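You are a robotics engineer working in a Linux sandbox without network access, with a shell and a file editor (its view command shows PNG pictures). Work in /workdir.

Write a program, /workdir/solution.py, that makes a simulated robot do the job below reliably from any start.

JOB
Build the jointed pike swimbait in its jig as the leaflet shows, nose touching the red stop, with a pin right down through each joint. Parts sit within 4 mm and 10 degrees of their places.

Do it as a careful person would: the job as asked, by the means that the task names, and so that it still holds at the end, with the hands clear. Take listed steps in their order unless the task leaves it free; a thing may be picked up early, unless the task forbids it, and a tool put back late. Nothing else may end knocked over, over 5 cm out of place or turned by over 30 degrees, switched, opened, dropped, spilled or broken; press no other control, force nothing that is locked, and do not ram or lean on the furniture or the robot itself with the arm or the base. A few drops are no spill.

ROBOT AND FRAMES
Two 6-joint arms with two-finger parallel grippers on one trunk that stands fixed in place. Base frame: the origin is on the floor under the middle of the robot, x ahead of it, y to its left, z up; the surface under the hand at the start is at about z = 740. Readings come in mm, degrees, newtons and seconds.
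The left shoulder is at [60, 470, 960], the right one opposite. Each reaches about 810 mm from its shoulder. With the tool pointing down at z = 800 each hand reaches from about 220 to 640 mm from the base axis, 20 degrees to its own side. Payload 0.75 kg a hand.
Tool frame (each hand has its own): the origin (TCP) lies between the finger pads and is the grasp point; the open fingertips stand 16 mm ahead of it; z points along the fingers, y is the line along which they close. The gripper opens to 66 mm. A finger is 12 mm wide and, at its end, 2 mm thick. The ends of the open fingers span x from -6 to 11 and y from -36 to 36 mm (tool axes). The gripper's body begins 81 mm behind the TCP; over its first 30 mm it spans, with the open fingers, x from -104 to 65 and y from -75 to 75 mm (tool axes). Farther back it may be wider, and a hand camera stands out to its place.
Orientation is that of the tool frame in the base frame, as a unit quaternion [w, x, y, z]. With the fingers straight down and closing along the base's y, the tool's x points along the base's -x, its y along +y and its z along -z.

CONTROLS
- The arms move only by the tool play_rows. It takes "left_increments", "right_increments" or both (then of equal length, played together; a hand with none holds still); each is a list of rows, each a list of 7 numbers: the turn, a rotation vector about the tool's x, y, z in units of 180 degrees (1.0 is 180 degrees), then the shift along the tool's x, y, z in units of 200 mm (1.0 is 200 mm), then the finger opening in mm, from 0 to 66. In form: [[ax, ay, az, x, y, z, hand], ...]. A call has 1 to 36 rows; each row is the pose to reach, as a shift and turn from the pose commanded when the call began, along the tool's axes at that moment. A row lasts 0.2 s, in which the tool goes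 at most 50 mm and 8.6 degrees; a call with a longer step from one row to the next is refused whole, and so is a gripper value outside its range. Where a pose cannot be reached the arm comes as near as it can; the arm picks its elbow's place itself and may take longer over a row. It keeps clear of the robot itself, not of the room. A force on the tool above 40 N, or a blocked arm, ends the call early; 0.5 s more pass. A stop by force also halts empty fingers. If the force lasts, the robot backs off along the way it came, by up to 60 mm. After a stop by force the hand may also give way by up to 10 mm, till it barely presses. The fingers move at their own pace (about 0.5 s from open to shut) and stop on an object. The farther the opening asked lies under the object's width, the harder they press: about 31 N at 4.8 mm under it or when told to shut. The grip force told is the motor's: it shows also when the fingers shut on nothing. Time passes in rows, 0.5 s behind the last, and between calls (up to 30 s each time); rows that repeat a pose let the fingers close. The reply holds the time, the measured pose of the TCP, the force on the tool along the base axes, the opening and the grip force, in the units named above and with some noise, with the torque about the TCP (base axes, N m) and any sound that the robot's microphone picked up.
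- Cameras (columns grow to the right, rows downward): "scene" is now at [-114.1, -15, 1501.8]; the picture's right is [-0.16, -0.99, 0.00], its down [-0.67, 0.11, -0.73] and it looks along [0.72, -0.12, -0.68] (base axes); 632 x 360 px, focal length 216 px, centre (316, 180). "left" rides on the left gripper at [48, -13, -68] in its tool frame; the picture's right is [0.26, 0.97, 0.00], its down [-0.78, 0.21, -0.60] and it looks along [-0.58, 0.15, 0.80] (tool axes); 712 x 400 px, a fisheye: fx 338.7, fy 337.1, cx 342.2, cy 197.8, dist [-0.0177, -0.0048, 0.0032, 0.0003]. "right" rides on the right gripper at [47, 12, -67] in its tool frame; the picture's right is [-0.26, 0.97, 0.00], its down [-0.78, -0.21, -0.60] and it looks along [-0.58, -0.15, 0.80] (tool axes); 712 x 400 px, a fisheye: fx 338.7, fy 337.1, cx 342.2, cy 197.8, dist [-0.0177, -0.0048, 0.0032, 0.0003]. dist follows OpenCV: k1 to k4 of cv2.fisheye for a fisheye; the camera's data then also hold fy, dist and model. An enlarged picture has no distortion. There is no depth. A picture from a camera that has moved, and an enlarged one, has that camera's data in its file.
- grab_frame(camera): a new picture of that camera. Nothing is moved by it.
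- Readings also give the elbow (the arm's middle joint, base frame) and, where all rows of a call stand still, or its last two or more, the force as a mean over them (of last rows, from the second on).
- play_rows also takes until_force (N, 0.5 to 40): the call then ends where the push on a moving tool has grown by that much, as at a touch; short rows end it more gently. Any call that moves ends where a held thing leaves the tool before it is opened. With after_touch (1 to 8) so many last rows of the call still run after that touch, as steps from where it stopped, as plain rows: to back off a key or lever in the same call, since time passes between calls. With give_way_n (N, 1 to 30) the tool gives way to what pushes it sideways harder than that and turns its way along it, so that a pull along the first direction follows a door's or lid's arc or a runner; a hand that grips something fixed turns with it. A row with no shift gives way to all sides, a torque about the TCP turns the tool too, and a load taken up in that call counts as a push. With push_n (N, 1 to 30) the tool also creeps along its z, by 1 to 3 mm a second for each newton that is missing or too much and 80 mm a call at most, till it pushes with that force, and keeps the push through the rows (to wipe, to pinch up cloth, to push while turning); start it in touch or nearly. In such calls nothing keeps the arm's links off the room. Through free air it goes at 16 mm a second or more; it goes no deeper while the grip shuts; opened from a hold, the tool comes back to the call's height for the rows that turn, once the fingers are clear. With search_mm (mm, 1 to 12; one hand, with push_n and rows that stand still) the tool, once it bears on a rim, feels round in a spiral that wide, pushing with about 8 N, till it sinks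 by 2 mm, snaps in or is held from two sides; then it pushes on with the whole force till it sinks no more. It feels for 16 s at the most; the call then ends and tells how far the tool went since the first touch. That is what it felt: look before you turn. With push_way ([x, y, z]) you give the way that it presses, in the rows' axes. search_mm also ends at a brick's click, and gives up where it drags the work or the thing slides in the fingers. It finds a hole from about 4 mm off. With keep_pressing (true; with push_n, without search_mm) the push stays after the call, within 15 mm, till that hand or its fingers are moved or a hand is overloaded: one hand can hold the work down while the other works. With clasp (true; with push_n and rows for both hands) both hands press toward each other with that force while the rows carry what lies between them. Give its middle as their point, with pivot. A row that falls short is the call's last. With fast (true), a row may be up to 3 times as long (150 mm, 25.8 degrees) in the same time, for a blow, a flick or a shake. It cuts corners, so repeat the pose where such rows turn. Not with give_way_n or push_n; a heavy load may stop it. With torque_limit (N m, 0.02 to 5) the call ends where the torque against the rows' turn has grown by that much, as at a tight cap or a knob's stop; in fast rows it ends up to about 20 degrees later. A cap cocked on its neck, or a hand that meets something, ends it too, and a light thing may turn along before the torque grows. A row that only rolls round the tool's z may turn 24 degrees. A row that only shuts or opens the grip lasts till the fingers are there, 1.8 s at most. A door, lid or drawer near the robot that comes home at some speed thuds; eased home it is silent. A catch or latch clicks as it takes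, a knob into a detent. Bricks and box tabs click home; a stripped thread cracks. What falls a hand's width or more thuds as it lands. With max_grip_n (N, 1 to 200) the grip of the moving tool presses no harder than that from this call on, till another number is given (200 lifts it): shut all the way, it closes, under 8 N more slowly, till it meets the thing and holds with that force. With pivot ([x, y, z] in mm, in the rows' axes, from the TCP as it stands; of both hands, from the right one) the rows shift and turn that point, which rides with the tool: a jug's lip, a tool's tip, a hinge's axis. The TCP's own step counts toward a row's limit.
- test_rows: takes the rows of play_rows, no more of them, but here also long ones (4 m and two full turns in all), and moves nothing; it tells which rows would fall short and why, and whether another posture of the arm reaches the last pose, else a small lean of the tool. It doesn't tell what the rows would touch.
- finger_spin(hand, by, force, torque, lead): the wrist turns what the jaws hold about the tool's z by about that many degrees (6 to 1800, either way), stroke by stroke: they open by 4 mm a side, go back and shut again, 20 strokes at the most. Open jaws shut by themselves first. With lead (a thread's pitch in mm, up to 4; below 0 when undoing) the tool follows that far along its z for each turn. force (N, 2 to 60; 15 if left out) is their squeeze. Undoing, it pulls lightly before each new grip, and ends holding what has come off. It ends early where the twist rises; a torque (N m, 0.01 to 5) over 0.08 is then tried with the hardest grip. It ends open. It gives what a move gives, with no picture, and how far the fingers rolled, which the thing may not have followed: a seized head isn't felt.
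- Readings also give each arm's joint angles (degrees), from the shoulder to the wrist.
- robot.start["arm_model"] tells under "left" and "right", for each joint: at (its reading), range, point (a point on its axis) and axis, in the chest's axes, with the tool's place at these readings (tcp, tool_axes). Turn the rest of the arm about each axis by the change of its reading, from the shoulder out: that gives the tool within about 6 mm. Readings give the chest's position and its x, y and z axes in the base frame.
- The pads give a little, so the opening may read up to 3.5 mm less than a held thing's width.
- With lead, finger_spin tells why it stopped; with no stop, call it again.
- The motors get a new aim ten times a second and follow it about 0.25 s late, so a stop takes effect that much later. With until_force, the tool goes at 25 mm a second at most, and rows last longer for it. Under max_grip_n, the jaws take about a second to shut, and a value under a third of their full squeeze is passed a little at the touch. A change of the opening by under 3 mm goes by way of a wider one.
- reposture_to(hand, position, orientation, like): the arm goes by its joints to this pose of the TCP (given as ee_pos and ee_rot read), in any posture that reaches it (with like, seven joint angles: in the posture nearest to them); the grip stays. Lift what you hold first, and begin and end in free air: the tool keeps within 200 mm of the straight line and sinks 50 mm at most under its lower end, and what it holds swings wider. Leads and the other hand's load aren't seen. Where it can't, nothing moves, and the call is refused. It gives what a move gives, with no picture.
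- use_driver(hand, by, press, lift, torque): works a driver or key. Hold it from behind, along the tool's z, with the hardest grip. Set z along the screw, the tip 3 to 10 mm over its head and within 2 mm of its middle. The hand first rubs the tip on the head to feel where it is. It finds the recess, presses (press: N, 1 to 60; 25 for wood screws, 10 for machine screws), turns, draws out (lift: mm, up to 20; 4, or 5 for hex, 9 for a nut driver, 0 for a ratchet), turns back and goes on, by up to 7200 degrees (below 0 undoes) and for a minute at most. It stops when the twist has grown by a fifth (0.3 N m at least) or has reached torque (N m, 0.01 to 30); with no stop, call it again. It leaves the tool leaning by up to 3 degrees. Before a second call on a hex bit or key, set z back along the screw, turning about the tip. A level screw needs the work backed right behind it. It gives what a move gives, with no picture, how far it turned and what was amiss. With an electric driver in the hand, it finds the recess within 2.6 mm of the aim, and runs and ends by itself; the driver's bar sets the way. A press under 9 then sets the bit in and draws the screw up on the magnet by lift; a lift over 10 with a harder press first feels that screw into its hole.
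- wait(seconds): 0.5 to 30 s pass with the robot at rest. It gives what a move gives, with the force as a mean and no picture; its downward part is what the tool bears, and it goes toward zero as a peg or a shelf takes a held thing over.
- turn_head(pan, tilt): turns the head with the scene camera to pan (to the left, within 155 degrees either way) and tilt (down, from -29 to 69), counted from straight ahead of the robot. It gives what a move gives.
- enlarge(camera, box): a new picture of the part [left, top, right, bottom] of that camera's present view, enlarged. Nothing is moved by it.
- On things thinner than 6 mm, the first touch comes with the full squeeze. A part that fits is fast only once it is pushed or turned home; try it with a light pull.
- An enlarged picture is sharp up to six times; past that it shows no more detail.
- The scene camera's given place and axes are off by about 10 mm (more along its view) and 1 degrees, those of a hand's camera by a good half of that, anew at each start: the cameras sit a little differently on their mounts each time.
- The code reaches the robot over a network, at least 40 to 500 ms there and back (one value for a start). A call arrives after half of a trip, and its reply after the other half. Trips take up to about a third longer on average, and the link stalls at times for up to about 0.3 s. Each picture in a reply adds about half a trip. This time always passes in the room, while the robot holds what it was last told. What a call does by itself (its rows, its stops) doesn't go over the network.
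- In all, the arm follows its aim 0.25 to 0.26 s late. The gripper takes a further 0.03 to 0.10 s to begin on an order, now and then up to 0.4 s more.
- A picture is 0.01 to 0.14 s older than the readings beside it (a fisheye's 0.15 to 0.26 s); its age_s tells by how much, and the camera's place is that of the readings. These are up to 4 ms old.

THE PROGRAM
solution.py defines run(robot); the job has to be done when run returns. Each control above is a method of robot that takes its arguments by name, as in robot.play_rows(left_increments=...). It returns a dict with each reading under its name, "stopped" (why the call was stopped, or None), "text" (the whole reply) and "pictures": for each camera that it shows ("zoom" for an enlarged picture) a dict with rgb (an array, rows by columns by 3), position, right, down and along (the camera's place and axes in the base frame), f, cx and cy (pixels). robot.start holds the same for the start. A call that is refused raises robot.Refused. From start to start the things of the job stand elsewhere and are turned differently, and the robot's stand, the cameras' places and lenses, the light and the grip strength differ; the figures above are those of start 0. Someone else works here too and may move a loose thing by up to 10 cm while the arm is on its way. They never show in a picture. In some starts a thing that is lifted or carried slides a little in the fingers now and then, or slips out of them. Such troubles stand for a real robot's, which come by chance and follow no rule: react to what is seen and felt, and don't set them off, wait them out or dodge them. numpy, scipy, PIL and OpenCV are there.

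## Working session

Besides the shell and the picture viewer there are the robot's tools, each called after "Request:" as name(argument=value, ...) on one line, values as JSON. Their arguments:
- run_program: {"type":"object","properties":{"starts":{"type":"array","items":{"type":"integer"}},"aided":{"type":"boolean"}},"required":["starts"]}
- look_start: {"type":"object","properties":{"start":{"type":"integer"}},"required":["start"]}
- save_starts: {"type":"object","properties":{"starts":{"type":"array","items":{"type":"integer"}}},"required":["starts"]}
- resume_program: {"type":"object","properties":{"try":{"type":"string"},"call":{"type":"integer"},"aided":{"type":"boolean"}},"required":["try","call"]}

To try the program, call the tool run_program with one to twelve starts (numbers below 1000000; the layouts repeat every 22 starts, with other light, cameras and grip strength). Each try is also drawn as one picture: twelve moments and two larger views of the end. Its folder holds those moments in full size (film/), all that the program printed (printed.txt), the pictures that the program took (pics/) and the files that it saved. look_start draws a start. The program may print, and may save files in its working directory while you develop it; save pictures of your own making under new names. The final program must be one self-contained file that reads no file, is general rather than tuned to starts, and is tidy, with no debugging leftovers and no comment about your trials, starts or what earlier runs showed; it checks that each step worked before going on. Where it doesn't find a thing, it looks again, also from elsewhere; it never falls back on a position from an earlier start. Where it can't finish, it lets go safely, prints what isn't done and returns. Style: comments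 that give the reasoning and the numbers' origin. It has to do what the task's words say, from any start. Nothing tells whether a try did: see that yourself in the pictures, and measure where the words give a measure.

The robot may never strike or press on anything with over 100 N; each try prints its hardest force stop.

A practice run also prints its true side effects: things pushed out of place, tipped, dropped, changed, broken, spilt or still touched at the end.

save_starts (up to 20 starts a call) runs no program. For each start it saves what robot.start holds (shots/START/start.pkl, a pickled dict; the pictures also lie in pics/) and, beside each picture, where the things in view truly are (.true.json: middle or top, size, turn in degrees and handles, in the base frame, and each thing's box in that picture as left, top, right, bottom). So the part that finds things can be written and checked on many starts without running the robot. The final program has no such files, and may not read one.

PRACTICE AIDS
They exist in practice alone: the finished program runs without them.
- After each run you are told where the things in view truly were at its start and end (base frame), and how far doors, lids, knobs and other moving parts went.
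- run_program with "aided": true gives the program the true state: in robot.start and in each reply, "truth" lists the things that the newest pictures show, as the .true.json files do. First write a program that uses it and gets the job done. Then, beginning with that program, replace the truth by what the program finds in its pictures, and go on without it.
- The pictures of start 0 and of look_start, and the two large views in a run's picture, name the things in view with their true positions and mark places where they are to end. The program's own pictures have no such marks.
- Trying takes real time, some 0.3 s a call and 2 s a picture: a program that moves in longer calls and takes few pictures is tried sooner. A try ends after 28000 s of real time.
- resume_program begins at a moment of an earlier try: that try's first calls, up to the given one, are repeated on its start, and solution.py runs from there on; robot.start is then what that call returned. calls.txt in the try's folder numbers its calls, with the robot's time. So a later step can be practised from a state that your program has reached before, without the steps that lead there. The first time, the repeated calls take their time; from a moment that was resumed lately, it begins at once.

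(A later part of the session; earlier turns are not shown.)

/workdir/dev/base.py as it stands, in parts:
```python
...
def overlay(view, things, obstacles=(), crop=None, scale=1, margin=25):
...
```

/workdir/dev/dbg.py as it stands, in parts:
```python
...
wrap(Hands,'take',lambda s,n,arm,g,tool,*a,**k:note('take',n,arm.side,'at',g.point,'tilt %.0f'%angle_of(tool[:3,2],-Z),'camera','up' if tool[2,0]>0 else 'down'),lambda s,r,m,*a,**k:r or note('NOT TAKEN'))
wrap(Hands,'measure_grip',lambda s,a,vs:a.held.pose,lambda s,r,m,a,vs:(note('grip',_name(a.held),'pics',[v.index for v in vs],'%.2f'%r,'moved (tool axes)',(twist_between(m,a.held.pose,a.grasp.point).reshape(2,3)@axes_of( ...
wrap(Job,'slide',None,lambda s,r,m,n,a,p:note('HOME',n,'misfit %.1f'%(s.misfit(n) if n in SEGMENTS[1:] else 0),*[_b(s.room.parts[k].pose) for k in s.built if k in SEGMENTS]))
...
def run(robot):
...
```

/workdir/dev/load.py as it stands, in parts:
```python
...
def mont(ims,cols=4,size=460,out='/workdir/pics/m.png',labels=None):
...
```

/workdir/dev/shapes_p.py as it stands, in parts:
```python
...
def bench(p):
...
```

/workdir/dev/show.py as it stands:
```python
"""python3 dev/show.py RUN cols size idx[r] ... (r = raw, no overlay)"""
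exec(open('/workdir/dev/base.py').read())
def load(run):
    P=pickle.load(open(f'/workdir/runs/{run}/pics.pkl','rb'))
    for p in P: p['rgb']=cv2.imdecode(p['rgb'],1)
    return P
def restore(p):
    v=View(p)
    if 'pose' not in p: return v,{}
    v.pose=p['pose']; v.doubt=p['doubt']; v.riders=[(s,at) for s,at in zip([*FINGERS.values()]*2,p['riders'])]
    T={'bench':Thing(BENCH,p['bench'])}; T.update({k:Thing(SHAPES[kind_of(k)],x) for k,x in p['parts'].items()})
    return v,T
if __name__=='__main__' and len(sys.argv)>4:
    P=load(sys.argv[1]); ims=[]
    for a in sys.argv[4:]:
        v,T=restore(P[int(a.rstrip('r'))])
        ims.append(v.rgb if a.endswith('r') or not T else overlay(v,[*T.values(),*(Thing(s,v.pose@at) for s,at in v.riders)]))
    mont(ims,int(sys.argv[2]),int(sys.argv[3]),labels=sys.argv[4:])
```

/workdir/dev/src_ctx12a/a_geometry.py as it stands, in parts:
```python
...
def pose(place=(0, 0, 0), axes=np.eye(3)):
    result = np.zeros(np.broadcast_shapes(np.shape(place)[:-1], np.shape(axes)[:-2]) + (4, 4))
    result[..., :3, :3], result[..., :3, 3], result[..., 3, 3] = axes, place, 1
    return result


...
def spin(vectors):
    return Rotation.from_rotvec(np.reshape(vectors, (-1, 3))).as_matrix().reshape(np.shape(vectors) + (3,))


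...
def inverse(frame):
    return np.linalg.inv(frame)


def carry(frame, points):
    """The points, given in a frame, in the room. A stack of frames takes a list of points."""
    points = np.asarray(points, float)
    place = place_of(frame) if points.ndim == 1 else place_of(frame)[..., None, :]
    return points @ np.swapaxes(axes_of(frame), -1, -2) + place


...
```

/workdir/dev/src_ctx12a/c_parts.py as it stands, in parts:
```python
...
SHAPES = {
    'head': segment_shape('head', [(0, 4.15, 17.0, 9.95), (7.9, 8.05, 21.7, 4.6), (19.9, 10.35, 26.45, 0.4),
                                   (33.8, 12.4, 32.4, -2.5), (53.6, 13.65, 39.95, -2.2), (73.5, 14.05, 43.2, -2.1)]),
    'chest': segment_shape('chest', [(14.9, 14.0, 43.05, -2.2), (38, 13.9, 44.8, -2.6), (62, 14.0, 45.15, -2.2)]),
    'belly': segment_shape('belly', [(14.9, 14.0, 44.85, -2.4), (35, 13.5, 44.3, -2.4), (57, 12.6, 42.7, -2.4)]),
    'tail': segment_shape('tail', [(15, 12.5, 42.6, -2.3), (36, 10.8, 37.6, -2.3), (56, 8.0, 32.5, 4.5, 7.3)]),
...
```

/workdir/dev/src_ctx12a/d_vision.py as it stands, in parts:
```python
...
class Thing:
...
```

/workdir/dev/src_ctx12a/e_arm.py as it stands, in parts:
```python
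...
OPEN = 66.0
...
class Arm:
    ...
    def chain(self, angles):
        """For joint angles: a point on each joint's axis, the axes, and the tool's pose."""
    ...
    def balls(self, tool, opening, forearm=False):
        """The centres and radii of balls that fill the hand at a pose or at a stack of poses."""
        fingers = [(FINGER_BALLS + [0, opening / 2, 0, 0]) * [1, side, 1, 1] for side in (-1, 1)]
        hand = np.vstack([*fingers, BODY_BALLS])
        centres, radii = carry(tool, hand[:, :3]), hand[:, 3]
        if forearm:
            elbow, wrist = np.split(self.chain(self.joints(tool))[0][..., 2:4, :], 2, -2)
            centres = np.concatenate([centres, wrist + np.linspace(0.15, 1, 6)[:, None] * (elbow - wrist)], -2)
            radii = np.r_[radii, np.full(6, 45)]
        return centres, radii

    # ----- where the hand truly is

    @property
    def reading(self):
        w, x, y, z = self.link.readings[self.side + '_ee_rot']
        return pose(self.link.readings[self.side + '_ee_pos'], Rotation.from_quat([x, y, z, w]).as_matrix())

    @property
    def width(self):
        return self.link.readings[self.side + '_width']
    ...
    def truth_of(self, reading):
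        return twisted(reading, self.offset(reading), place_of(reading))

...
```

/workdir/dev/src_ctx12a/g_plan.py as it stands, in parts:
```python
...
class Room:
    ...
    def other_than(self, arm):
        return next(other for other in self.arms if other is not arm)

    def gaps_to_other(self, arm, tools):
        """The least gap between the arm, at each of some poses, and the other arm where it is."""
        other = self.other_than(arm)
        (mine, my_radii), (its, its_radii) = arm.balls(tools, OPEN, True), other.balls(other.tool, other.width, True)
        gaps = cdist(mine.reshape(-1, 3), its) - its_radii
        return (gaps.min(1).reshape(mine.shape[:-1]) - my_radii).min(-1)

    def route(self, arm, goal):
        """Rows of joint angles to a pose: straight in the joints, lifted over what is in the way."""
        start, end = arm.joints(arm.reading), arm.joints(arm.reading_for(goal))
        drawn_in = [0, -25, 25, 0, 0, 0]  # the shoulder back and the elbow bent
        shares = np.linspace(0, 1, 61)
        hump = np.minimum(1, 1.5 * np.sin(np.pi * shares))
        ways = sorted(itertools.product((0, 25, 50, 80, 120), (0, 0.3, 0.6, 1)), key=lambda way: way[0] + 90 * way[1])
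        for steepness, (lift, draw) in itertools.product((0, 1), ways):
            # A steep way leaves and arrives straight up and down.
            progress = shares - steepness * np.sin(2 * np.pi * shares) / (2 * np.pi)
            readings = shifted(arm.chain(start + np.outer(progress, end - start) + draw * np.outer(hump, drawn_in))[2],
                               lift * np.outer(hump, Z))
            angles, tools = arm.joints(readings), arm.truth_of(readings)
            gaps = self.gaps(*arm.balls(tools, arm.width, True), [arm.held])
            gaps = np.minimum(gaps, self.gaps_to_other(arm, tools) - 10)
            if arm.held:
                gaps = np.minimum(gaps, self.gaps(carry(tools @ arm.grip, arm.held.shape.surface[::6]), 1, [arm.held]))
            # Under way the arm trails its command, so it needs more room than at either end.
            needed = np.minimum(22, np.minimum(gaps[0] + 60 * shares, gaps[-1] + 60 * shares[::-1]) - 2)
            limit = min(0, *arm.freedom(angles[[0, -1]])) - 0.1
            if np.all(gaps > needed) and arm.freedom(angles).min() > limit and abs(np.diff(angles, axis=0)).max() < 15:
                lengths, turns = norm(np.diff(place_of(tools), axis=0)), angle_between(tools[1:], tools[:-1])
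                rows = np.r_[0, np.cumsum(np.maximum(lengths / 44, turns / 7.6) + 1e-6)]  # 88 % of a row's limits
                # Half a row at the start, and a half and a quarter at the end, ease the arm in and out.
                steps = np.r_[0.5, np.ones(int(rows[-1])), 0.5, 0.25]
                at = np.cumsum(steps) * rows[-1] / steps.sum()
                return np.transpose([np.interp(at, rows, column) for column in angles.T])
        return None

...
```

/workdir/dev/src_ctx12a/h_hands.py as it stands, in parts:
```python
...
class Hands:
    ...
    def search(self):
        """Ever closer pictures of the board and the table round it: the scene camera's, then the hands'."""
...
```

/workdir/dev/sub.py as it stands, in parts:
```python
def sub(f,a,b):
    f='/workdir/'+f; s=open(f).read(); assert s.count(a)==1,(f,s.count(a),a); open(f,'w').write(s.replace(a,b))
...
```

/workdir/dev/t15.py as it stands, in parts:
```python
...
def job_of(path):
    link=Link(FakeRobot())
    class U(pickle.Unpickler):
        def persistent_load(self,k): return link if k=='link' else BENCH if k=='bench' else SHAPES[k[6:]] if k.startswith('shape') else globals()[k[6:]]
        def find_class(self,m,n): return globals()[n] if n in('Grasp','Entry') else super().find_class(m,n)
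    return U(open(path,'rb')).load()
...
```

```bash
cd /workdir; for s in 155 162; do awk '/CHECKPOINT tail fin/{f=1} f{print; n++} n>50{exit}' runs/038_start$s/log.txt | grep "align" | cut -c1-120; echo; done; python3 - <<'E'
exec(open('/workdir/dev/show.py').read().split("if __name__")[0])
ims=[];L=[]
for run,idx in(('038_start155',(75,76,77,78,79)),('038_start162',(77,78,79,80,81))):
    P=load(run)
    for i in idx:
        v,T=restore(P[i]); ims.append(v.rgb if not T else overlay(v,[*T.values(),*(Thing(s,v.pose@at) for s,at in v.riders)])); L.append(run[-3:]+' %d %s'%(i,P[i]['cam']))
mont(ims,5,380,labels=L)
E
```

```text
 311  464.8    align pic 73 reach 14 score 0.90 moved [ 1.5 -0.1  0.6 -0.2  0.4 -0.1]
 313  466.6    align pic 74 reach 9 score 0.91 moved [-0.1 -0.4 -0.3 -0.1 -0.2  0.1]
 331  488.9    align pic 75 reach 12 score 0.55 moved [-0.3 -0.4  0.8 -0.1 -0.3 -0.1]
 333  491.4    align pic 76 reach 12 score 0.67 moved [-0.8  0.1  1.4  0.1 -0.4  0.3]
 334  491.4    align pic 77 reach 7 score 0.58 moved [-0.3 -0.   0.1  0.1 -0.1 -0. ]
 336  494.7    align pic 78 reach 11 score 0.58 moved [-0.6 -0.8  1.2 -0.3  0.2 -0.2]
 337  494.7    align pic 79 reach 7 score 0.59 moved [ 0.   0.  -0.2 -0.  -0.1  0. ]
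 355  522.0    align pic 80 reach 10 score 0.60 moved [-0.2 -0.1  0.5  0.2  0.2 -0. ]
 357  526.2    align pic 81 reach 11 score 0.63 moved [ 0.9  0.7 -0.1 -0.  -0.1  0.4]

 338  564.5    align pic 75 reach 14 score 0.90 moved [ 1.   1.2 -1.9 -0.2  0.3  0. ]
 341  567.3    align pic 76 reach 8 score 0.88 moved [ 0.2 -0.4 -0.1 -0.  -0.1 -0. ]
 352  583.9    align pic 77 reach 12 score 0.51 moved [1.9 0.7 2.7 0.1 0.1 0.1]
 355  590.7    align pic 78 reach 13 score 0.57 moved [ 0.6  1.1  1.1  0.2  0.1 -0.1]
 356  590.7    align pic 79 reach 7 score 0.51 moved [-1.1 -1.4  0.1 -0.   0.  -0.1]
 358  597.0    align pic 80 reach 7 score 0.54 moved [-0.   0.3 -0.3  0.1  0.1 -0.1]
 360  599.0    align pic 81 reach 8 score 0.61 moved [-0.3  0.   0.  -0.   0.   0.1]
 361  599.0    align pic 82 reach 7 score 0.50 moved [ 0.1 -0.2 -0.2  0.1 -0.1  0. ]
 363  605.2    align pic 83 reach 7 score 0.55 moved [-0.1 -0.   0.4 -0.1 -0.  -0. ]
 365  607.2    align pic 84 reach 7 score 0.60 moved [ 0.4 -0.   0.   0.1 -0.1 -0. ]
 366  607.2    align pic 85 reach 7 score 0.50 moved [ 0.1 -0.  -0.   0.1 -0.   0.1]
 368  614.3    align pic 86 reach 7 score 0.55 moved [-0.1  0.1  0.1  0.   0.  -0.1]
```

View /workdir/pics/m.png

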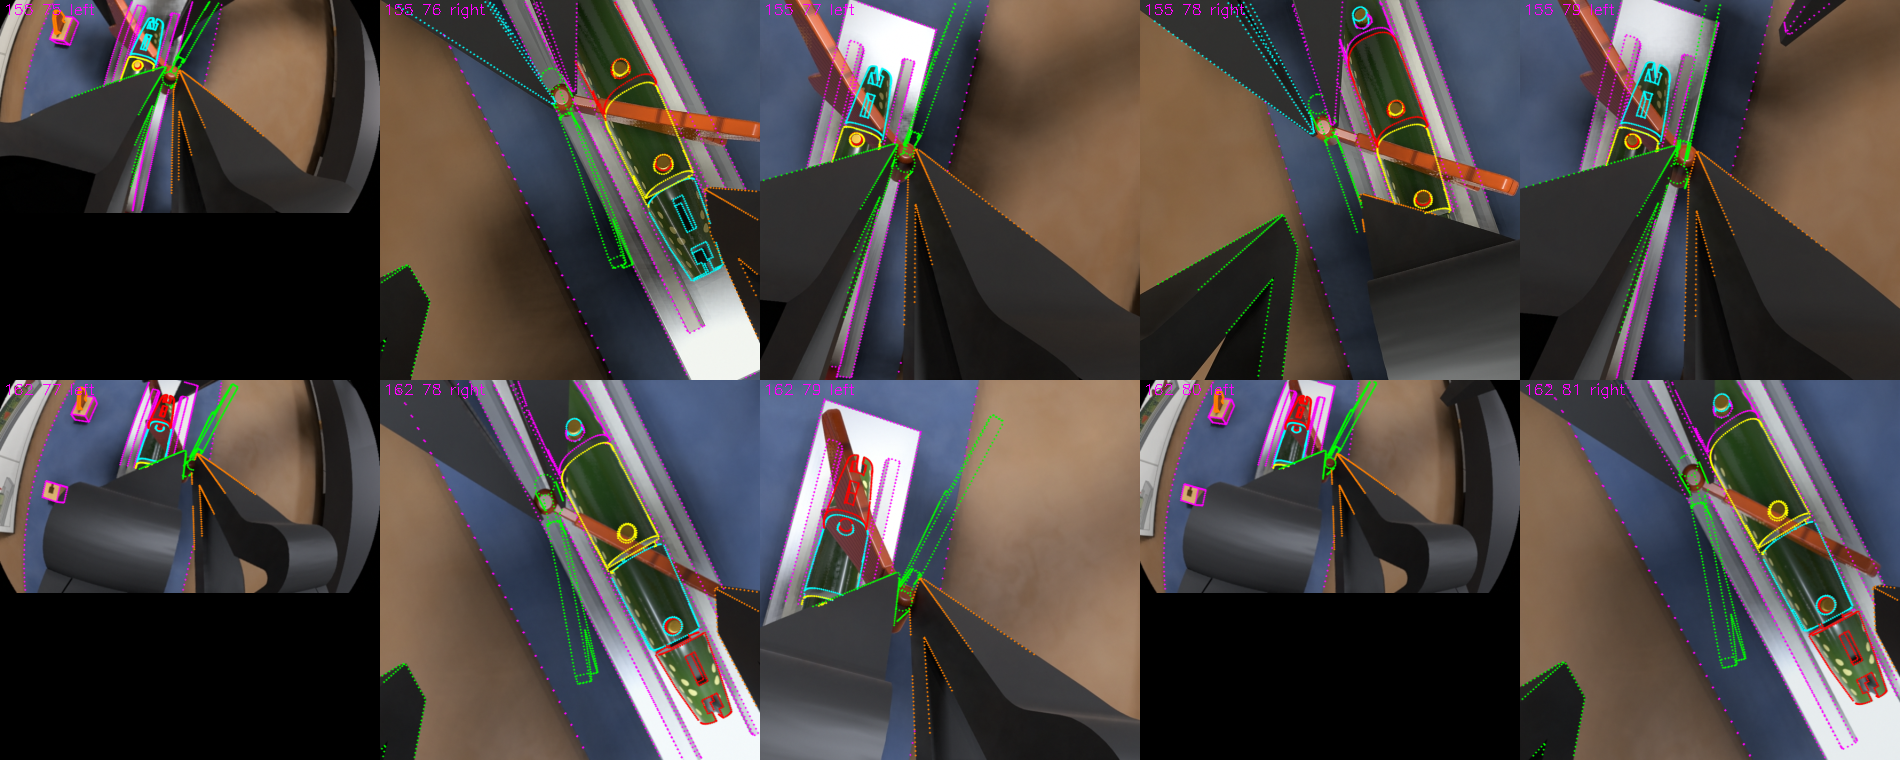

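```bash
cd /workdir; sed -n '/^def slide/,$p' src/d_vision.py; for f in runs/03[3-8]*/log.txt; do awk -v f=$f '/take tail fin (left|right) at \[-0.5/ && !d {d=1; s=$0} d==1 && /fingers/ {w=$0; d=2} d==2 && /(grip tail fin|made out)/ {print substr(f,6,12), substr(s,27,45), substr(w,length(w)-10), substr($0,28,80); exit}' $f; done | sed 's/moved (tool axes)//; s/  */ /g' | cut -c1-150
```

```text
def slide(view, things, reach, obstacles=(), rolls=(0,), scales=(1,)):
    """Slides, rolls and scales the things' outline over the picture, up to reach mm. Gives the
    motion in the room, as a pose, that takes them to the best place, and its score."""
    points, across = map(np.vstack, zip(*(view.outline(t, [*things, *obstacles]) for t in things)))
    if len(points) < 5:
        return np.eye(4), 0.0
    centre = points.mean(0)
    grain = max(0.4, min(norm(points - centre).mean() / 30, reach / 8))
    index = max(0, int(round(np.log2(grain / view.pixel_mm(centre)))))
    margin = int(reach / view.pixel_mm(centre) / 2 ** index) + 1
    field, sight = view.field(index), unit(centre - view.centre)
    # Of two places that match alike, as along a rail, the nearer one wins.
    favour = 1 - 0.15 * np.add.outer(*[np.linspace(-1, 1, 2 * margin + 1) ** 2] * 2)
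    best = (-np.inf, None, None)
    for roll, scale in itertools.product(rolls, scales):
        motion = shifted(turned_about(np.eye(4), turn(sight, roll), centre), (centre - view.centre) * (1 / scale - 1))
        pixels = view.pixels(carry(motion, points))
        u, v = unit(view.pixels(carry(motion, points + 0.1 * across)) - pixels).T
        cells = np.round(pixels / 2 ** index).astype(int)
        low, high = cells.min(0), cells.max(0) + 1
        stamp = np.zeros((*(high - low)[::-1], 2), np.float32)
        np.add.at(stamp, tuple((cells - low).T[::-1]), np.c_[u * u - v * v, 2 * u * v])
        window = cv2.warpAffine(field, np.c_[np.eye(2), margin - low], tuple(int(n) for n in high - low + 2 * margin))
        _, score, _, at = cv2.minMaxLoc(cv2.matchTemplate(window, stamp, cv2.TM_CCORR) * favour)
        if score > best[0]:
            best = (score, motion, (np.array(at) - margin) * 2 ** index)
    score, motion, offset = best
    swing = spin(np.cross(sight, view.rays(view.pixels(centre) + offset)))
    return turned_about(motion, swing, view.centre), score / len(points)
034_start102 left at [-0.5 0. 7. ] tilt 30 camera up 6] w5.4 g30 ics [67, 68] 0.73 [-0. 0.7 2.3 0.7 -1.1 -0. ]
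034_start103 left at [-0.5 0. 7. ] tilt 35 camera down 7] w5.4 g27 ics [176, 177] 0.74 [-1. -0.2 -0.5 0.4 4.4 0.4]
034_start105 left at [-0.5 0. 7. ] tilt 35 camera down 9] w5.6 g24 ics [135, 136] 0.78 [-1. 0.5 2.8 0.8 4.6 -1.2]
034_start106 left at [-0.5 0. 7. ] tilt 40 camera up 6] w5.6 g28 ics [93, 94] 0.80 [-0.5 0.1 1.9 -0. -1. -0.4]
034_start107 left at [-0.5 0. 7. ] tilt 30 camera down 9] w5.6 g33 ics [164, 165] 0.78 [-0.2 0.1 1.4 1.6 9.9 -1.9]
034_start92/ left at [-0.5 0. 7. ] tilt 30 camera up 5] w5.9 g28 ics [107, 108] 0.77 [ 0.6 0.4 -0.6 0.1 -11.1 -3.3]
034_start94/ left at [-0.5 0. 7. ] tilt 35 camera down 8] w5.5 g33 ics [167, 168] 0.78 [ 0.3 0.1 -0.1 -0.7 7.2 -2.1]
034_start95/ left at [-0.5 0. 7. ] tilt 40 camera up ] w5.6 g33 ics [131, 132] 0.81 [-1.2 -0.3 2.2 -2.8 0.4 -2.6]
034_start96/ left at [-0.5 0. 7. ] tilt 45 camera up 3] w5.6 g24 ics [340, 341] 0.77 [-0.2 -0.1 1.6 -3.5 -1.3 -2.5]
034_start98/ left at [-0.5 0. 7. ] tilt 35 camera down ] w5.5 g33 ics [197, 198] 0.78 [-1.8 0.8 1.2 -0.2 -2.6 -1.1]
035_start112 left at [-0.5 0. 7. ] tilt 30 camera up ] w5.7 g33 ics [72, 73] 0.76 [-0.3 0.2 2.8 -0.8 2.6 -1.4]
035_start113 left at [-0.5 0. 7. ] tilt 35 camera up 7] w5.6 g33 ics [66, 67] 0.78 [-0.4 -0.1 1.9 -4.1 -0.2 -1.1]
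035_start114 left at [-0.5 0. 7. ] tilt 30 camera up 6] w5.7 g33 ics [65, 66] 0.78 [ 0.1 0.1 0.8 1.1 -8.4 -0.8]
035_start115 left at [-0.5 0. 7. ] tilt 40 camera up ] w5.6 g33 ics [64, 65] 0.79 [ 1.3 0.4 0.4 -2.9 -1.4 -2.7]
035_start116 left at [-0.5 0. 7. ] tilt 35 camera up 7] w5.7 g22 ics [68, 69] 0.77 [ 0.3 -0.5 1.5 -2.2 -8.4 -0.9]
035_start118 left at [-0.5 0. 7. ] tilt 45 camera up ] w5.5 g22 ics [78, 79] 0.80 [-0.7 -0.2 1.5 0. -9.6 -2. ]
035_start119 left at [-0.5 0. 7. ] tilt 35 camera down 4] w5.8 g33 ics [67, 68] 0.77 [-0.7 1. 1.6 1.2 0.8 -1.1]
035_start120 left at [-0.5 0. 7. ] tilt 35 camera down ] w5.6 g34 ics [75, 76] 0.81 [-0.5 0.2 -0.1 0.1 6.9 -1. ]
035_start121 left at [-0.5 0. 7. ] tilt 35 camera up 5] w5.1 g33 ics [63, 64] 0.80 [-0.2 0. 2.8 -4.3 -1.7 -2.8]
035_start122 left at [-0.5 0. 7. ] tilt 35 camera down 6] w5.6 g30 ics [88, 89] 0.81 [-0.3 0.4 3.2 1.8 3.4 -2. ]
035_start126 left at [-0.5 0. 7. ] tilt 35 camera down 7] w5.7 g26 ics [68, 69] 0.75 [-2.1 0.7 0.4 2.3 0.4 -1.2]
035_start128 left at [-0.5 0. 7. ] tilt 40 camera up ] w5.6 g28 ics [69, 70] 0.82 [-0.2 -0. 1.9 -1. -6.2 -1. ]
036_start132 left at [-0.5 0. 7. ] tilt 35 camera down 7] w5.8 g33 ics [69, 70] 0.72 [-1.6 0.1 0.2 -0.7 -1. -1. ]
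036_start133 left at [-0.5 0. 7. ] tilt 35 camera up 2] w5.4 g34 ics [65, 66] 0.77 [-1.2 0.4 2.5 1.9 -1.9 -0.1]
036_start134 left at [-0.5 0. 7. ] tilt 35 camera down ] w5.8 g33 ics [74, 75] 0.77 [-0.5 0.7 1.7 -0.3 -0.1 -1. ]
036_start135 left at [-0.5 0. 7. ] tilt 35 camera up 9] w5.5 g29 ics [64, 65] 0.80 [-0.7 0.2 2.9 -1.6 -3.3 -2.2]
036_start136 left at [-0.5 0. 7. ] tilt 30 camera up 5] w5.8 g33 ics [61, 62] 0.75 [-1.6 0.3 1. 1.6 -3.9 -1.1]
036_start137 left at [-0.5 0. 7. ] tilt 40 camera up 6] w5.9 g28 ics [69, 70] 0.72 [ 0.9 0.6 -0.1 -0.4 -0.5 -1.4]
036_start138 left at [-0.5 0. 7. ] tilt 35 camera up 3] w5.8 g33 ics [66, 67] 0.81 [-0.7 0. 2.6 1.1 -2.2 1. ]
036_start139 left at [-0.5 0. 7. ] tilt 40 camera up 7] w5.8 g21 ics [124, 125] 0.74 [-0.4 0.4 2.3 -0.2 -2.8 -1.6]
036_start140 left at [-0.5 0. 7. ] tilt 45 camera up 7] w5.5 g24 ics [67, 68] 0.84 [ 0.2 -0.2 0.8 0.4 -3.9 -1.1]
036_start141 left at [-0.5 0. 7. ] tilt 35 camera down 6] w5.7 g33 ics [77, 78] 0.62 [-1.6 2.1 0.9 3.1 0.5 -3.6]
036_start142 left at [-0.5 0. 7. ] tilt 35 camera up 2] w5.6 g26 ics [82, 83] 0.83 [-0.2 0. 1. -1.9 -2.6 -1.1]
036_start143 left at [-0.5 0. 7. ] tilt 35 camera down 7] w6.1 g20 ics [67, 68] 0.73 [ 0.8 0.1 1.5 0.5 -2.8 -0.7]
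037_start144 left at [-0.5 0. 7. ] tilt 35 camera down 6] w5.3 g33 ics [64, 65] 0.75 [-1.8 0.4 1.8 0.4 -2.1 -0.3]
037_start145 left at [-0.5 0. 7. ] tilt 35 camera down 4] w5.8 g33 ics [68, 69] 0.78 [-0.8 1. 1.8 1.5 -3.1 -3. ]
037_start146 left at [-0.5 0. 7. ] tilt 30 camera up ] w5.8 g33 ics [66, 67] 0.77 [-0.4 0. 1.5 -3.5 -1.2 -1.6]
037_start147 left at [-0.5 0. 7. ] tilt 35 camera down 7] w5.6 g33 ics [84, 85] 0.78 [-0.9 0.4 1.1 0.2 -0.7 -0.4]
037_start148 left at [-0.5 0. 7. ] tilt 35 camera up 6] w5.6 g32 ics [65, 66] 0.74 [-0.6 -0.3 2.6 1.3 -4.4 -0.6]
037_start149 left at [-0.5 0. 7. ] tilt 35 camera down 4] w6.0 g26 ics [66, 67] 0.76 [-0.8 0.3 -0.1 -1.9 -2.4 -3.5]
037_start150 left at [-0.5 0. 7. ] tilt 40 camera up 5] w5.2 g33 ics [70, 71] 0.76 [-1.3 -0.1 2.7 -0.4 -1.9 -0.1]
037_start151 left at [-0.5 0. 7. ] tilt 30 camera down 6] w5.8 g33 ics [68, 69] 0.76 [-0.3 0.8 0.8 3.9 2.3 -1.9]
038_start154 left at [-0.5 0. 7. ] tilt 40 camera up 6] w5.7 g33 ics [64, 65] 0.80 [-0.2 -0.2 1.4 -4.4 -0.5 -3.6]
038_start155 left at [-0.5 0. 7. ] tilt 35 camera up 7] w5.4 g28 ics [76, 77] 0.40 [-1.2 0.4 -0.3 5.9 -4.9 -6.2]
038_start156 left at [-0.5 0. 7. ] tilt 35 camera down 1] w5.7 g33 ics [66, 67] 0.77 [-0.6 0.4 1.6 -0.5 -0.7 -1.6]
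038_start157 left at [-0.5 0. 7. ] tilt 35 camera down 3] w5.6 g33 ics [69, 70] 0.76 [-2. 0.3 -0.2 -1.2 1.7 -0.2]
038_start158 left at [-0.5 0. 7. ] tilt 30 camera up 4] w5.7 g33 ics [61, 62] 0.80 [ 0.4 0.1 0.3 -0.1 -6. -2.1]
038_start159 left at [-0.5 0. 7. ] tilt 35 camera up 2] w5.3 g33 ics [67, 68] 0.79 [-1.1 -0.3 1.2 -1.9 -2.6 -1.7]
038_start160 left at [-0.5 0. 7. ] tilt 35 camera up ] w5.8 g23 ics [75, 76] 0.73 [-0.5 -0.3 2.2 -5.1 -3.4 -2.9]
038_start161 left at [-0.5 0. 7. ] tilt 40 camera up ] w6.1 g22 ics [72, 73] 0.77 [ 0.5 0.4 0.5 -0.2 -0.1 -1. ]
038_start162 left at [-0.5 0. 7. ] tilt 45 camera up 1] w5.7 g33 t in the left hand can't be made out
038_start163 left at [-0.5 0. 7. ] tilt 35 camera down 7] w5.8 g24 ics [81, 82] 0.74 [-1.1 1.2 2.4 2.8 1.3 -2.1]
```

```bash
cd /workdir; cat > dev/t18.py <<'E'
"""least gap between the held tail fin and the other hand on the way to the first meeting"""
exec(open('/workdir/dev/t15.py').read().split("if __name__")[0])
import re
for d in sorted(glob.glob('/workdir/runs/03[5-8]_*')):
    L=open(d+'/log.txt').read().splitlines(); i=next(k for k,l in enumerate(L) if 'CHECKPOINT tail fin' in l); c0=int(L[i].split()[0])
    j=next(k for k in range(i,len(L)) if 'draw_out' in L[k]); t=next(k for k in range(j,len(L)) if 'travel l' in L[k]); ct=int(L[t].split()[0])
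    held=[l for l in L[j:t] if 'held' in l][-1]; p,r=[np.array(x.split(),float) for x in re.search(r'held \[([^]]*)\] r\[([^]]*)\]',held).groups()]; ch=int(held.split()[0])
    J=job_of(d+'/state_%d.pkl'%c0); M=pickle.load(open(d+'/moves.pkl','rb')); l,rt=J.arms
    mr=[m for m in M if m['side']=='right' and m['call']<=ct][-1]; a=[m for m in M if m['side']=='left' and m['call']==ch][-1]; b=[m for m in M if m['side']=='left' and m['call']<=ct][-1]
    fin=J.room.bench.pose@pose(p,spin(np.radians(r))); grip=inverse(a['tool'])@fin
    q=a['r']+np.linspace(0,1,40)[:,None]*(b['r']-a['r']); tools=l.truth_of(l.chain(q)[2]); pts=carry(tools@grip,SHAPES['tail fin'].surface[::6])
    its,rad=rt.balls(mr['tool'],20,True); g=(cdist(pts.reshape(-1,3),its)-rad).min()
    print(d[-12:],'right at',carry(inverse(J.room.bench.pose),mr['tool'][:3,3]).round(),'gap %.0f'%g)
E
python3 dev/t18.py | sort -k9 -n -t' ' | awk '{print}' | awk '{n=$NF; print n, $0}' | sort -n | head -20
```

```text
-10 038_start155 right at [195.  -5.  81.] gap -10
-2 038_start162 right at [165.  -1. 121.] gap -2
428 036_start137 right at [ 708. -158.  226.] gap 428
433 036_start139 right at [ 705. -158.  231.] gap 433
433 036_start140 right at [ 648. -163.  230.] gap 433
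434 038_start154 right at [ 697. -159.  227.] gap 434
479 035_start122 right at [ 697. -146.  229.] gap 479
479 035_start126 right at [ 723. -152.  228.] gap 479
479 038_start159 right at [ 724. -180.  228.] gap 479
480 035_start112 right at [ 719. -170.  229.] gap 480
480 035_start116 right at [ 720. -144.  229.] gap 480
480 036_start133 right at [ 715. -159.  228.] gap 480
480 036_start134 right at [ 718. -158.  227.] gap 480
480 036_start135 right at [ 726. -148.  228.] gap 480
480 038_start157 right at [ 708. -142.  229.] gap 480
481 035_start113 right at [ 709. -148.  231.] gap 481
481 035_start119 right at [ 706. -146.  230.] gap 481
481 035_start120 right at [ 714. -141.  227.] gap 481
481 035_start121 right at [ 717. -165.  226.] gap 481
481 036_start138 right at [ 707. -153.  230.] gap 481
```

```bash
cd /workdir; python3 - <<'E'
exec(open('dev/sub.py').read())
sub('src/e_arm.py','''        return centres, radii

    # ----- where''','''        return centres, radii

    def laden_balls(self, tools, opening):
        """The balls of hand and forearm, and small ones all over what is held."""
        centres, radii = self.balls(tools, opening, True)
        if not self.held:
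            return centres, radii
        load = carry(tools @ self.grip, self.held.shape.surface[::6])
        return np.concatenate([centres, load], -2), np.r_[radii, np.ones(load.shape[-2])]

    # ----- where''')
sub('src/g_plan.py','''        """The least gap between the arm, at each of some poses, and the other arm where it is."""
        other = self.other_than(arm)
        (mine, my_radii), (its, its_radii) = arm.balls(tools, OPEN, True), other.balls(other.tool, other.width, True)
''','''        """The least gap between the arm with its load, at each of some poses, and the other arm where it is."""
        other = self.other_than(arm)
        (mine, my_radii), (its, its_radii) = arm.laden_balls(tools, OPEN), other.balls(other.tool, other.width, True)
''')
sub('src/g_plan.py','''            gaps = self.gaps(*arm.balls(tools, arm.width, True), [arm.held])
            gaps = np.minimum(gaps, self.gaps_to_other(arm, tools) - 10)
            if arm.held:
                gaps = np.minimum(gaps, self.gaps(carry(tools @ arm.grip, arm.held.shape.surface[::6]), 1, [arm.held]))
''','''            gaps = self.gaps(*arm.laden_balls(tools, arm.width), [arm.held])
            gaps = np.minimum(gaps, self.gaps_to_other(arm, tools) - 10)
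''')
E
awk '/CHECKPOINT dorsal fin/{f=1} f{print}' runs/038_start155/log.txt | grep -v "align\|TRUTH\|settle\|glide\|review\| grip " | cut -c1-165 | head -120
```

```text
 678 1176.8 === CHECKPOINT dorsal fin real 2066 cpu 312
 678 1176.8 take dorsal fin right at [ 4.  0. 10.] tilt 47 camera down
 680 1185.1 travel r [208.2 106.5  81.1] r[-152.4   -8.9   63.1] miss [-3.9  2.2 -0.8] q [ 31.  63.  39.  41.  51. -83.] F[-6.1 -4.5  1.2] w65.9 g0
 681 1185.1 track dorsal fin pics [191] 0.79 [197.4 115.2   7.3] r[-0.8 -0.2 -0.9] moved [ 0.2  0.1  0.3 -0.2  0.8 -0.8]
 683 1186.9 track dorsal fin pics [192] 0.82 [197.8 115.1   7.4] r[-0.8 -0.2 -0.9] moved [-0.  -0.4  0.1 -0.   0.  -0.1]
 691 1195.0 sink r True 2 miss [-0.7 -0.7 -0.1] F[-6.7 -4.3  2.2] w19.2 g0
 692 1196.2 fingers r F[-2.6 -1.4  2.8] w3.3 g28
 695 1199.5 draw_out True 3 F[ 1.9  1.  -2.6] w3.0 g28
 698 1207.4 travel r [196.5  -0.5 118.5] r[-165.1    4.    69.2] miss [-2.3  0.4 -2.1] q [ 37.  44.  68.  47.  50. -76.] F[ 5.8  4.3 -2.6] w3.0 g28
 700 1210.6 land r False 1 miss [-0.8  2.8 11.1] F[-0.5 -2.2  1.3] w3.0 g28
 705 1219.1 SIGHT dorsal fin True [195, 196] tip [-2.8  3.7 21.1] axis [ 2.1 -1.6] host [158.2   0.4   0.4] r[-0.3  0.  -1.7] ['0.78', '0.79', '0.74', '0.73']
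 712 1237.0 sink r True 2 miss [ 0.6  0.3 -1. ] F[1.  0.8 2.3] w3.0 g28
 712 1237.0 land r True 7 miss [ 0.6  0.3 -1. ] F[1.  0.8 2.3] w3.0 g28
 714 1237.0 SIGHT dorsal fin True [197, 198] tip [ 0.4 -0.1  5. ] axis [1.  1.5] host [158.2   0.3   0.5] r[-0.1  0.1 -1.3] ['0.77', '0.80', '0.72', '0.68']
 717 1241.7 sink r False 3 miss [-0.2 -0.4  7.3] F[-2.  -2.4  5.6] w3.0 g28
 719 1241.7 SIGHT dorsal fin True [199, 200] tip [1.1 0.2 0.2] axis [-0.   0.6] host [157.3  -0.3   0.3] r[0.8 0.2 0.5] ['0.80', '0.82', '0.66', '0.82']
 722 1248.0 sink r True 2 miss [-0.7 -1.  -2.6] F[-2.6 -0.9  1. ] w3.0 g28
 724 1251.8 sink r True 1 miss [ 0.5  0.8 -0.7] F[-2.1 -3.1  1.1] w3.0 g28
 728 1259.5 sink r True 2 miss [ 0.  -0.7 -1. ] F[-0.2 -1.4  2.4] w3.0 g28
 728 1259.5 land r True 9 miss [ 0.  -0.7 -1. ] F[-0.2 -1.4  2.4] w3.0 g28
 730 1259.5 SIGHT dorsal fin True [201, 202] tip [-1.1 -1.4  4.4] axis [ 0.9 -1.8] host [158.2  -0.3   0.4] r[0.2 0.4 0.1] ['0.83', '0.80', '0.64', '0.81']
 732 1264.8 sink r True 1 miss [ 0.  -0.6  0.5] F[1.  0.1 1.7] w3.0 g28
 732 1264.8 land r True 2 miss [ 0.  -0.6  0.5] F[1.  0.1 1.7] w3.0 g28
 734 1264.8 SIGHT dorsal fin True [203, 204] tip [ 0.2 -1.2  6.5] axis [0.8 0.2] host [157.6  -0.3   0.6] r[0.  0.8 0.2] ['0.81', '0.79', '0.64', '0.79']
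 737 1269.2 sink r False 3 miss [0.1 0.1 7.2] F[-3.9 -4.4  7.3] w3.0 g28
 739 1269.2 SIGHT dorsal fin True [205, 206] tip [ 1.4 -1.1 -0.2] axis [0.2 0.9] host [156.8  -0.5   0.4] r[-0.4  0.8  0.8] ['0.79', '0.78', '0.65', '0.84']
 740 1273.6 sink r True 0 miss [-0.3 -1.3  1.2] F[-5.4 -3.4  0.3] w3.0 g28
 742 1277.4 sink r True 1 miss [-0.8  0.2  0.9] F[0.3 0.2 1.4] w3.0 g28
 744 1281.3 sink r True 1 miss [0.1 1.1 1.2] F[-2.3 -1.5  1.5] w3.0 g28
 748 1290.8 sink r True 1 miss [-0.5 -1.1 -0. ] F[ 0.9 -0.1  1.7] w3.0 g28
 751 1295.6 sink r True 2 miss [ 0.6  0.3 -2.2] F[-1.3 -1.9  1.3] w3.0 g28
 751 1295.6 land r True 12 miss [ 0.6  0.3 -2.2] F[-1.3 -1.9  1.3] w3.0 g28
 753 1295.6 SIGHT dorsal fin False [207, 208] tip [1.7 0.9 4.9] axis [0.8 3.1] host [155.   -0.5   0.5] r[-0.1  0.6 -0.1] ['0.74', '0.70', '0.42', '0.63']
 755 1301.5 sink r True 1 miss [ 0.5  0.4 -0.1] F[-0.9 -0.6  1.7] w3.0 g28
 755 1301.5 land r True 2 miss [ 0.5  0.4 -0.1] F[-0.9 -0.6  1.7] w3.0 g28
 757 1301.5 SIGHT dorsal fin False [209, 210] tip [1.1 1.3 3.5] axis [ 1.1 -3.7] host [155.1  -0.1   0.6] r[ 0.1  0.4 -0.7] ['0.76', '0.77', '0.45', '0.63']
 762 1315.4 sink r True 1 miss [0.1 1.9 0.7] F[-1.4 -0.4  1.8] w3.0 g28
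 766 1324.9 sink r True 1 miss [ 0.  -0.2  0.2] F[-0.3 -0.3  2.1] w3.0 g28
 766 1324.9 land r True 9 miss [ 0.  -0.2  0.2] F[-0.3 -0.3  2.1] w3.0 g28
 768 1324.9 SIGHT dorsal fin False [211, 212] tip [ 0.2 -0.2  5.4] axis [0.7 0.5] host [155.2  -0.1   0.6] r[-0.3  0.3 -1.3] ['0.80', '0.77', '0.46', '0.61']
 770 1330.4 sink r True 1 miss [-0.1  0.3  0.6] F[0.  0.1 1.3] w3.0 g28
 770 1330.4 land r True 2 miss [-0.1  0.3  0.6] F[0.  0.1 1.3] w3.0 g28
 772 1330.4 SIGHT dorsal fin False [213, 214] tip [-0.2  0.2  6.3] axis [-0.  -0.1] host [155.4  -0.    0.6] r[ 0.4  0.1 -0.9] ['0.79', '0.80', '0.45', '0.63']
 775 1338.7 sink r True 1 miss [ 1.1 -0.5 -0.8] F[1.4 0.  1.7] w3.0 g29
 778 1345.5 sink r True 1 miss [-0.2  0.4  0.8] F[ 0.3 -0.4  0.6] w3.0 g28
 778 1345.5 land r True 6 miss [-0.2  0.4  0.8] F[ 0.3 -0.4  0.6] w3.0 g28
 780 1345.5 SIGHT dorsal fin False [215, 216] tip [-0.3  0.4  6.1] axis [ 1.  -1.2] host [155.6   0.2   0.6] r[ 0.4 -0.1 -1.4] ['0.78', '0.76', '0.45', '0.62']
 783 1351.9 sink r True 2 miss [0.4 0.6 0.1] F[0.5 0.1 1.9] w3.0 g28
 783 1351.9 land r True 3 miss [0.4 0.6 0.1] F[0.5 0.1 1.9] w3.0 g28
 785 1351.9 SIGHT dorsal fin False [217, 218] tip [0.8 0.7 5.7] axis [-1.  -0.5] host [155.7   0.3   0.7] r[ 0.6 -0.2 -1.3] ['0.78', '0.80', '0.46', '0.63']
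 790 1365.8 sink r True 1 miss [0.7 2.1 0.7] F[ 0.6 -0.3  2.5] w3.0 g28
 795 1378.1 sink r True 1 miss [-0.1  1.5  0.3] F[ 0.1 -0.3  1.4] w3.0 g28
 795 1378.1 land r False 10 miss [-0.1  1.5  0.3] F[ 0.1 -0.3  1.4] w3.0 g28
 797 1378.1 SIGHT dorsal fin False [219, 220] tip [0.1 1.4 5.4] axis [ 0.3 -0.9] host [155.8   0.2   0.7] r[ 0.4 -0.3 -1.4] ['0.80', '0.78', '0.47', '0.63']
 799 1383.3 sink r True 1 miss [1.  1.7 0.4] F[-2.2 -1.4  1.2] w3.0 g28
 808 1405.0 sink r True 2 miss [-0.8 -0.5  0.4] F[1.1 1.3 1.7] w3.0 g28
 808 1405.0 land r False 11 miss [-0.8 -0.5  0.4] F[1.1 1.3 1.7] w3.0 g28
 810 1405.0 SIGHT dorsal fin False [221, 222] tip [-0.9 -0.5  5.6] axis [-0.1 -0.4] host [155.9   0.2   0.7] r[ 0.4 -0.5 -1.4] ['0.84', '0.78', '0.47', '0.64']
 812 1410.2 sink r True 1 miss [ 1.   0.1 -2.6] F[-4.8 -3.2  1.5] w3.0 g28
 815 1415.1 sink r True 2 miss [ 1.1  0.7 -0.1] F[0.6 0.7 1.4] w3.0 g28
 819 1424.5 sink r True 1 miss [-0.2 -0.3  0.9] F[0.3 1.3 1.1] w3.0 g28
 819 1424.5 land r True 9 miss [-0.2 -0.3  0.9] F[0.3 1.3 1.1] w3.0 g28
 821 1424.5 SIGHT dorsal fin False [223, 224] tip [-0.4 -0.3  7.2] axis [-0.4 -1. ] host [156.    0.3   0.6] r[ 0.6 -0.5 -1.5] ['0.82', '0.80', '0.46', '0.63']
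 821 1424.5 TROUBLE the dorsal fin doesn't find its hole
 822 1427.9 === CHECKPOINT dorsal fin real 2405 cpu 332
 825 1437.9 travel r [195.4  -1.7 116. ] r[-166.     5.7   66.2] miss [-2.3  0.5 -1.5] q [ 37.  44.  66.  44.  51. -71.] F[0.8 0.  2. ] w3.0 g28
 827 1441.1 land r False 1 miss [-0.9  4.6 11.7] F[0.7 0.7 1.5] w3.0 g27
 831 1445.6 SIGHT dorsal fin False [227, 228] tip [-0.7  4.2 17.9] axis [-0. -1.] host [156.1   0.    0.6] r[ 0.5 -0.6 -1.2] ['0.73', '0.77', '0.51', '0.64']
 835 1448.7 SIGHT dorsal fin False [230, 231] tip [-1.   3.6 18.3] axis [ 0.6 -0.3] host [156.3  -0.1   0.9] r[-0.6 -0.4 -2.7] ['0.75', '0.80', '0.52', '0.64']
 839 1452.3 SIGHT dorsal fin False [233, 234] tip [-0.5  3.4 17.2] axis [-0.1 -1.3] host [156.1  -0.5   0.9] r[-0.8 -0.4 -2.1] ['0.77', '0.81', '0.53', '0.63']
 839 1452.3 TROUBLE the dorsal fin and its hole can't be made out
 840 1456.2 === CHECKPOINT dorsal fin real 2449 cpu 336
 841 1457.7 travel r [195.1  -1.  117.1] r[166.9  -6.2 -66.3] miss [-3.3  0.2 -1.6] q [ 37.  45.  65.  44.  52. -70.] F[-2.8 -1.9  1.7] w3.0 g28
 843 1460.9 land r False 1 miss [0.2 1.8 9.6] F[-2.6 -3.   1.3] w3.0 g28
 847 1462.8 SIGHT dorsal fin False [237, 238] tip [ 0.2  2.  17.9] axis [-1.1  1. ] host [156.1  -0.3   0.8] r[-0.1 -0.4 -1.6] ['0.78', '0.80', '0.51', '0.65']
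 851 1465.8 SIGHT dorsal fin False [240, 241] tip [-0.1  2.3 16.4] axis [-1.7  0.5] host [156.2   0.2   0.9] r[ 0.4 -0.4 -1.9] ['0.75', '0.76', '0.53', '0.65']
 855 1472.1 SIGHT dorsal fin False [243, 244] tip [-0.3  2.2 17.5] axis [-0.5  0.5] host [156.   -0.2   0.8] r[ 0.2 -0.4 -1.2] ['0.76', '0.80', '0.45', '0.65']
 855 1472.1 TROUBLE the dorsal fin and its hole can't be made out
 856 1475.8 === CHECKPOINT dorsal fin real 2487 cpu 341
 858 1481.3 travel r [195.2  -1.2 117.1] r[-166.9    5.1   66.6] miss [-1.9  2.  -1.6] q [ 37.  45.  65.  44.  52. -71.] F[0.2 0.9 1.5] w3.0 g28
 860 1484.5 land r False 1 miss [ 0.9  4.2 10. ] F[-0.5 -1.   1.9] w3.0 g28
 865 1493.0 SIGHT dorsal fin False [247, 248] tip [ 0.5  4.  17.5] axis [ 0.6 -0.6] host [156.2  -0.3   0.7] r[-0.  -0.5 -1. ] ['0.79', '0.82', '0.48', '0.65']
 869 1496.4 SIGHT dorsal fin False [250, 251] tip [ 0.5  3.8 17.4] axis [-0.3 -0.4] host [156.2   0.    0.7] r[ 0.6 -0.6 -1. ] ['0.78', '0.80', '0.50', '0.68']
 874 1505.3 SIGHT dorsal fin False [253, 254] tip [ 0.5  3.4 16.7] axis [ 0.2 -0.2] host [156.3   0.1   0.7] r[ 0.6 -0.6 -1.2] ['0.78', '0.81', '0.53', '0.66']
 874 1505.3 TROUBLE the dorsal fin and its hole can't be made out
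 877 1517.6 travel r [ 228.8 -134.8   71.3] r[-128.1  126.5   -0. ] miss [-1.6  0.4 -2.1] q [55. 41. 71. -0. 71. 55.] F[ 2.2  2.5 -0.5] w3.0 g28
 890 1530.8 sink r False 13 miss [ 0.8 -0.3 27.1] F[0.6 0.1 5.7] w3.0 g28
 892 1532.8 fingers r F[-1.4 -1.2 -0.9] w19.1 g0
 893 1534.4 === CHECKPOINT dorsal fin real 2553 cpu 345
 902 1547.4 PROUD dorsal fin None [256, 257, 259, 260] 0.17 [183.9  -1.   43.3] r[-0.3 -0.6 -1.1]
 906 1557.8 FIND dorsal fin
 906 1557.8 TRUE dorsal fi [ 218. -119.  -27.] y145 t90;
 908 1557.8 track ? pics [264] 0.09 [197.6 115.5   7.4] r[-3.4  1.2  1.1] moved [ 0.7 -0.2  0.4  1.2  3.4  1.1]
 909 1557.8 identify [265] [ 215.9 -127.5  -14.3] 0.69 dorsal fin centre [ 218.2 -120.2  -27. ] yaw 146 tilt 91
 915 1571.8 identify [267, 269] [ 217.8 -120.7  -26.9] 0.69 dorsal fin centre [ 218.8 -119.9  -26.8] yaw 145 tilt 87
 915 1571.8 identify [269, 267] [ 218.3 -119.4  -26.9] 0.68 dorsal fin centre [ 219.4 -119.8  -26.5] yaw 144 tilt 84
 915 1571.8 FOUND dorsal fin [ 218.8 -119.9  -26.8]
 915 1571.8 TRUE dorsal fi [ 218. -119.  -27.] y145 t90;
 915 1571.8 take dorsal fin right at [ 0.  0. -9.] tilt 17 camera down
 917 1592.4 travel r [ 214.5 -128.2   44.3] r[141.2  92.3 -20.6] miss [-2.9  2.8  1.4] q [  49.   50.   60.   15.   79. -110.] F[-3.7 -4.2  1.7] w66.0 g0
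 918 1592.4 track dorsal fin pics [270] 0.75 [ 218.5 -124.2  -25.9] r[ 28.5 103.2 109.3] moved [-1.   0.3  1.   0.4 -1.4  0.9]
 920 1594.1 track dorsal fin pics [271] 0.80 [ 218.7 -124.2  -25.6] r[ 29.2 102.6 109.3] moved [-0.  -0.2  0.4  0.1 -0.4 -0.6]
 923 1597.7 sink r True 2 miss [ 2.5 -1.4  0.6] F[-3.1 -3.   3.8] w31.0 g0
 929 1603.4 sink r False 4 miss [-1.8  0.6  0.9] F[ 1.9 -0.9  4.7] w30.9 g0
 930 1604.4 sink r False 1 miss [-1.8  0.6  5.9] F[3.4 3.7 9.1] w30.9 g0
 931 1605.6 fingers r F[ 0.6 -0.3 10. ] w13.9 g28
 934 1616.0 travel r [164.2 -19.9 108.3] r[ 46.9 -93.6 -65.4] miss [-1.3  2.9  3. ] q [ 40.  47.  91. 134.  52. -40.] F[0.8 1.  0.2] w13.9 g27
 935 1616.0 take dorsal fin left at [ 4.  0. 10.] tilt 25 camera up
 937 1623.2 travel l [146.1 -65.6 172.9] r[-112.6 -114.3  -24.6] miss [ 0.8 -3.3 -4.3] q [-58.  36.  64.  23.  68. 112.] F[-3.5  6.8  0.1] w66.1 g0
 950 1634.3 fingers l F[-3.   4.4  0.3] w2.9 g28
 952 1636.4 fingers r F[ 0.3  0.3 -1. ] w30.8 g0
 955 1646.3 travel l [181.3  -0.8 116.5] r[  1.1 134.4  -0.9] miss [-1.1 -0.  -6.4] q [-38.  47.  63. -48.  50.  76.] F[-6.5  4.3  0.7] w2.9 g28
 957 1649.5 land l False 1 miss [ 1.7 -2.6 10.4] F[-0.3 -0.6  1.6] w2.9 g28
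 961 1653.5 SIGHT dorsal fin True [279, 280] tip [-4.6 -2.3 19.6] axis [-0.7 -0.5] host [160.3  -0.    0.3] r[-0.3 -0.1 -2.4] ['0.78', '0.82', '0.64', '0.78']
 965 1664.7 sink l True 1 miss [0.4 0.4 0.4] F[-2.2  0.4  2.1] w2.9 g29
 965 1664.7 land l True 4 miss [0.4 0.4 0.4] F[-2.2  0.4  2.1] w2.9 g29
 967 1664.7 SIGHT dorsal fin True [281, 282] tip [-0.1  0.1  6.1] axis [-0.2  1.7] host [160.3   0.6   0.3] r[ 0.5  0.3 -2.7] ['0.77', '0.84', '0.67', '0.81']
 972 1670.9 sink l True 5 miss [-0.6 -0.9 -1.3] F[-0.8  0.3  0.6] w2.9 g28
 974 1673.0 sink l True 2 miss [-0.   1.4  0.8] F[-0.3  1.3  3. ] w2.9 g28
 976 1675.4 fingers l F[-2.1  1.7  0. ] w19.6 g0
```

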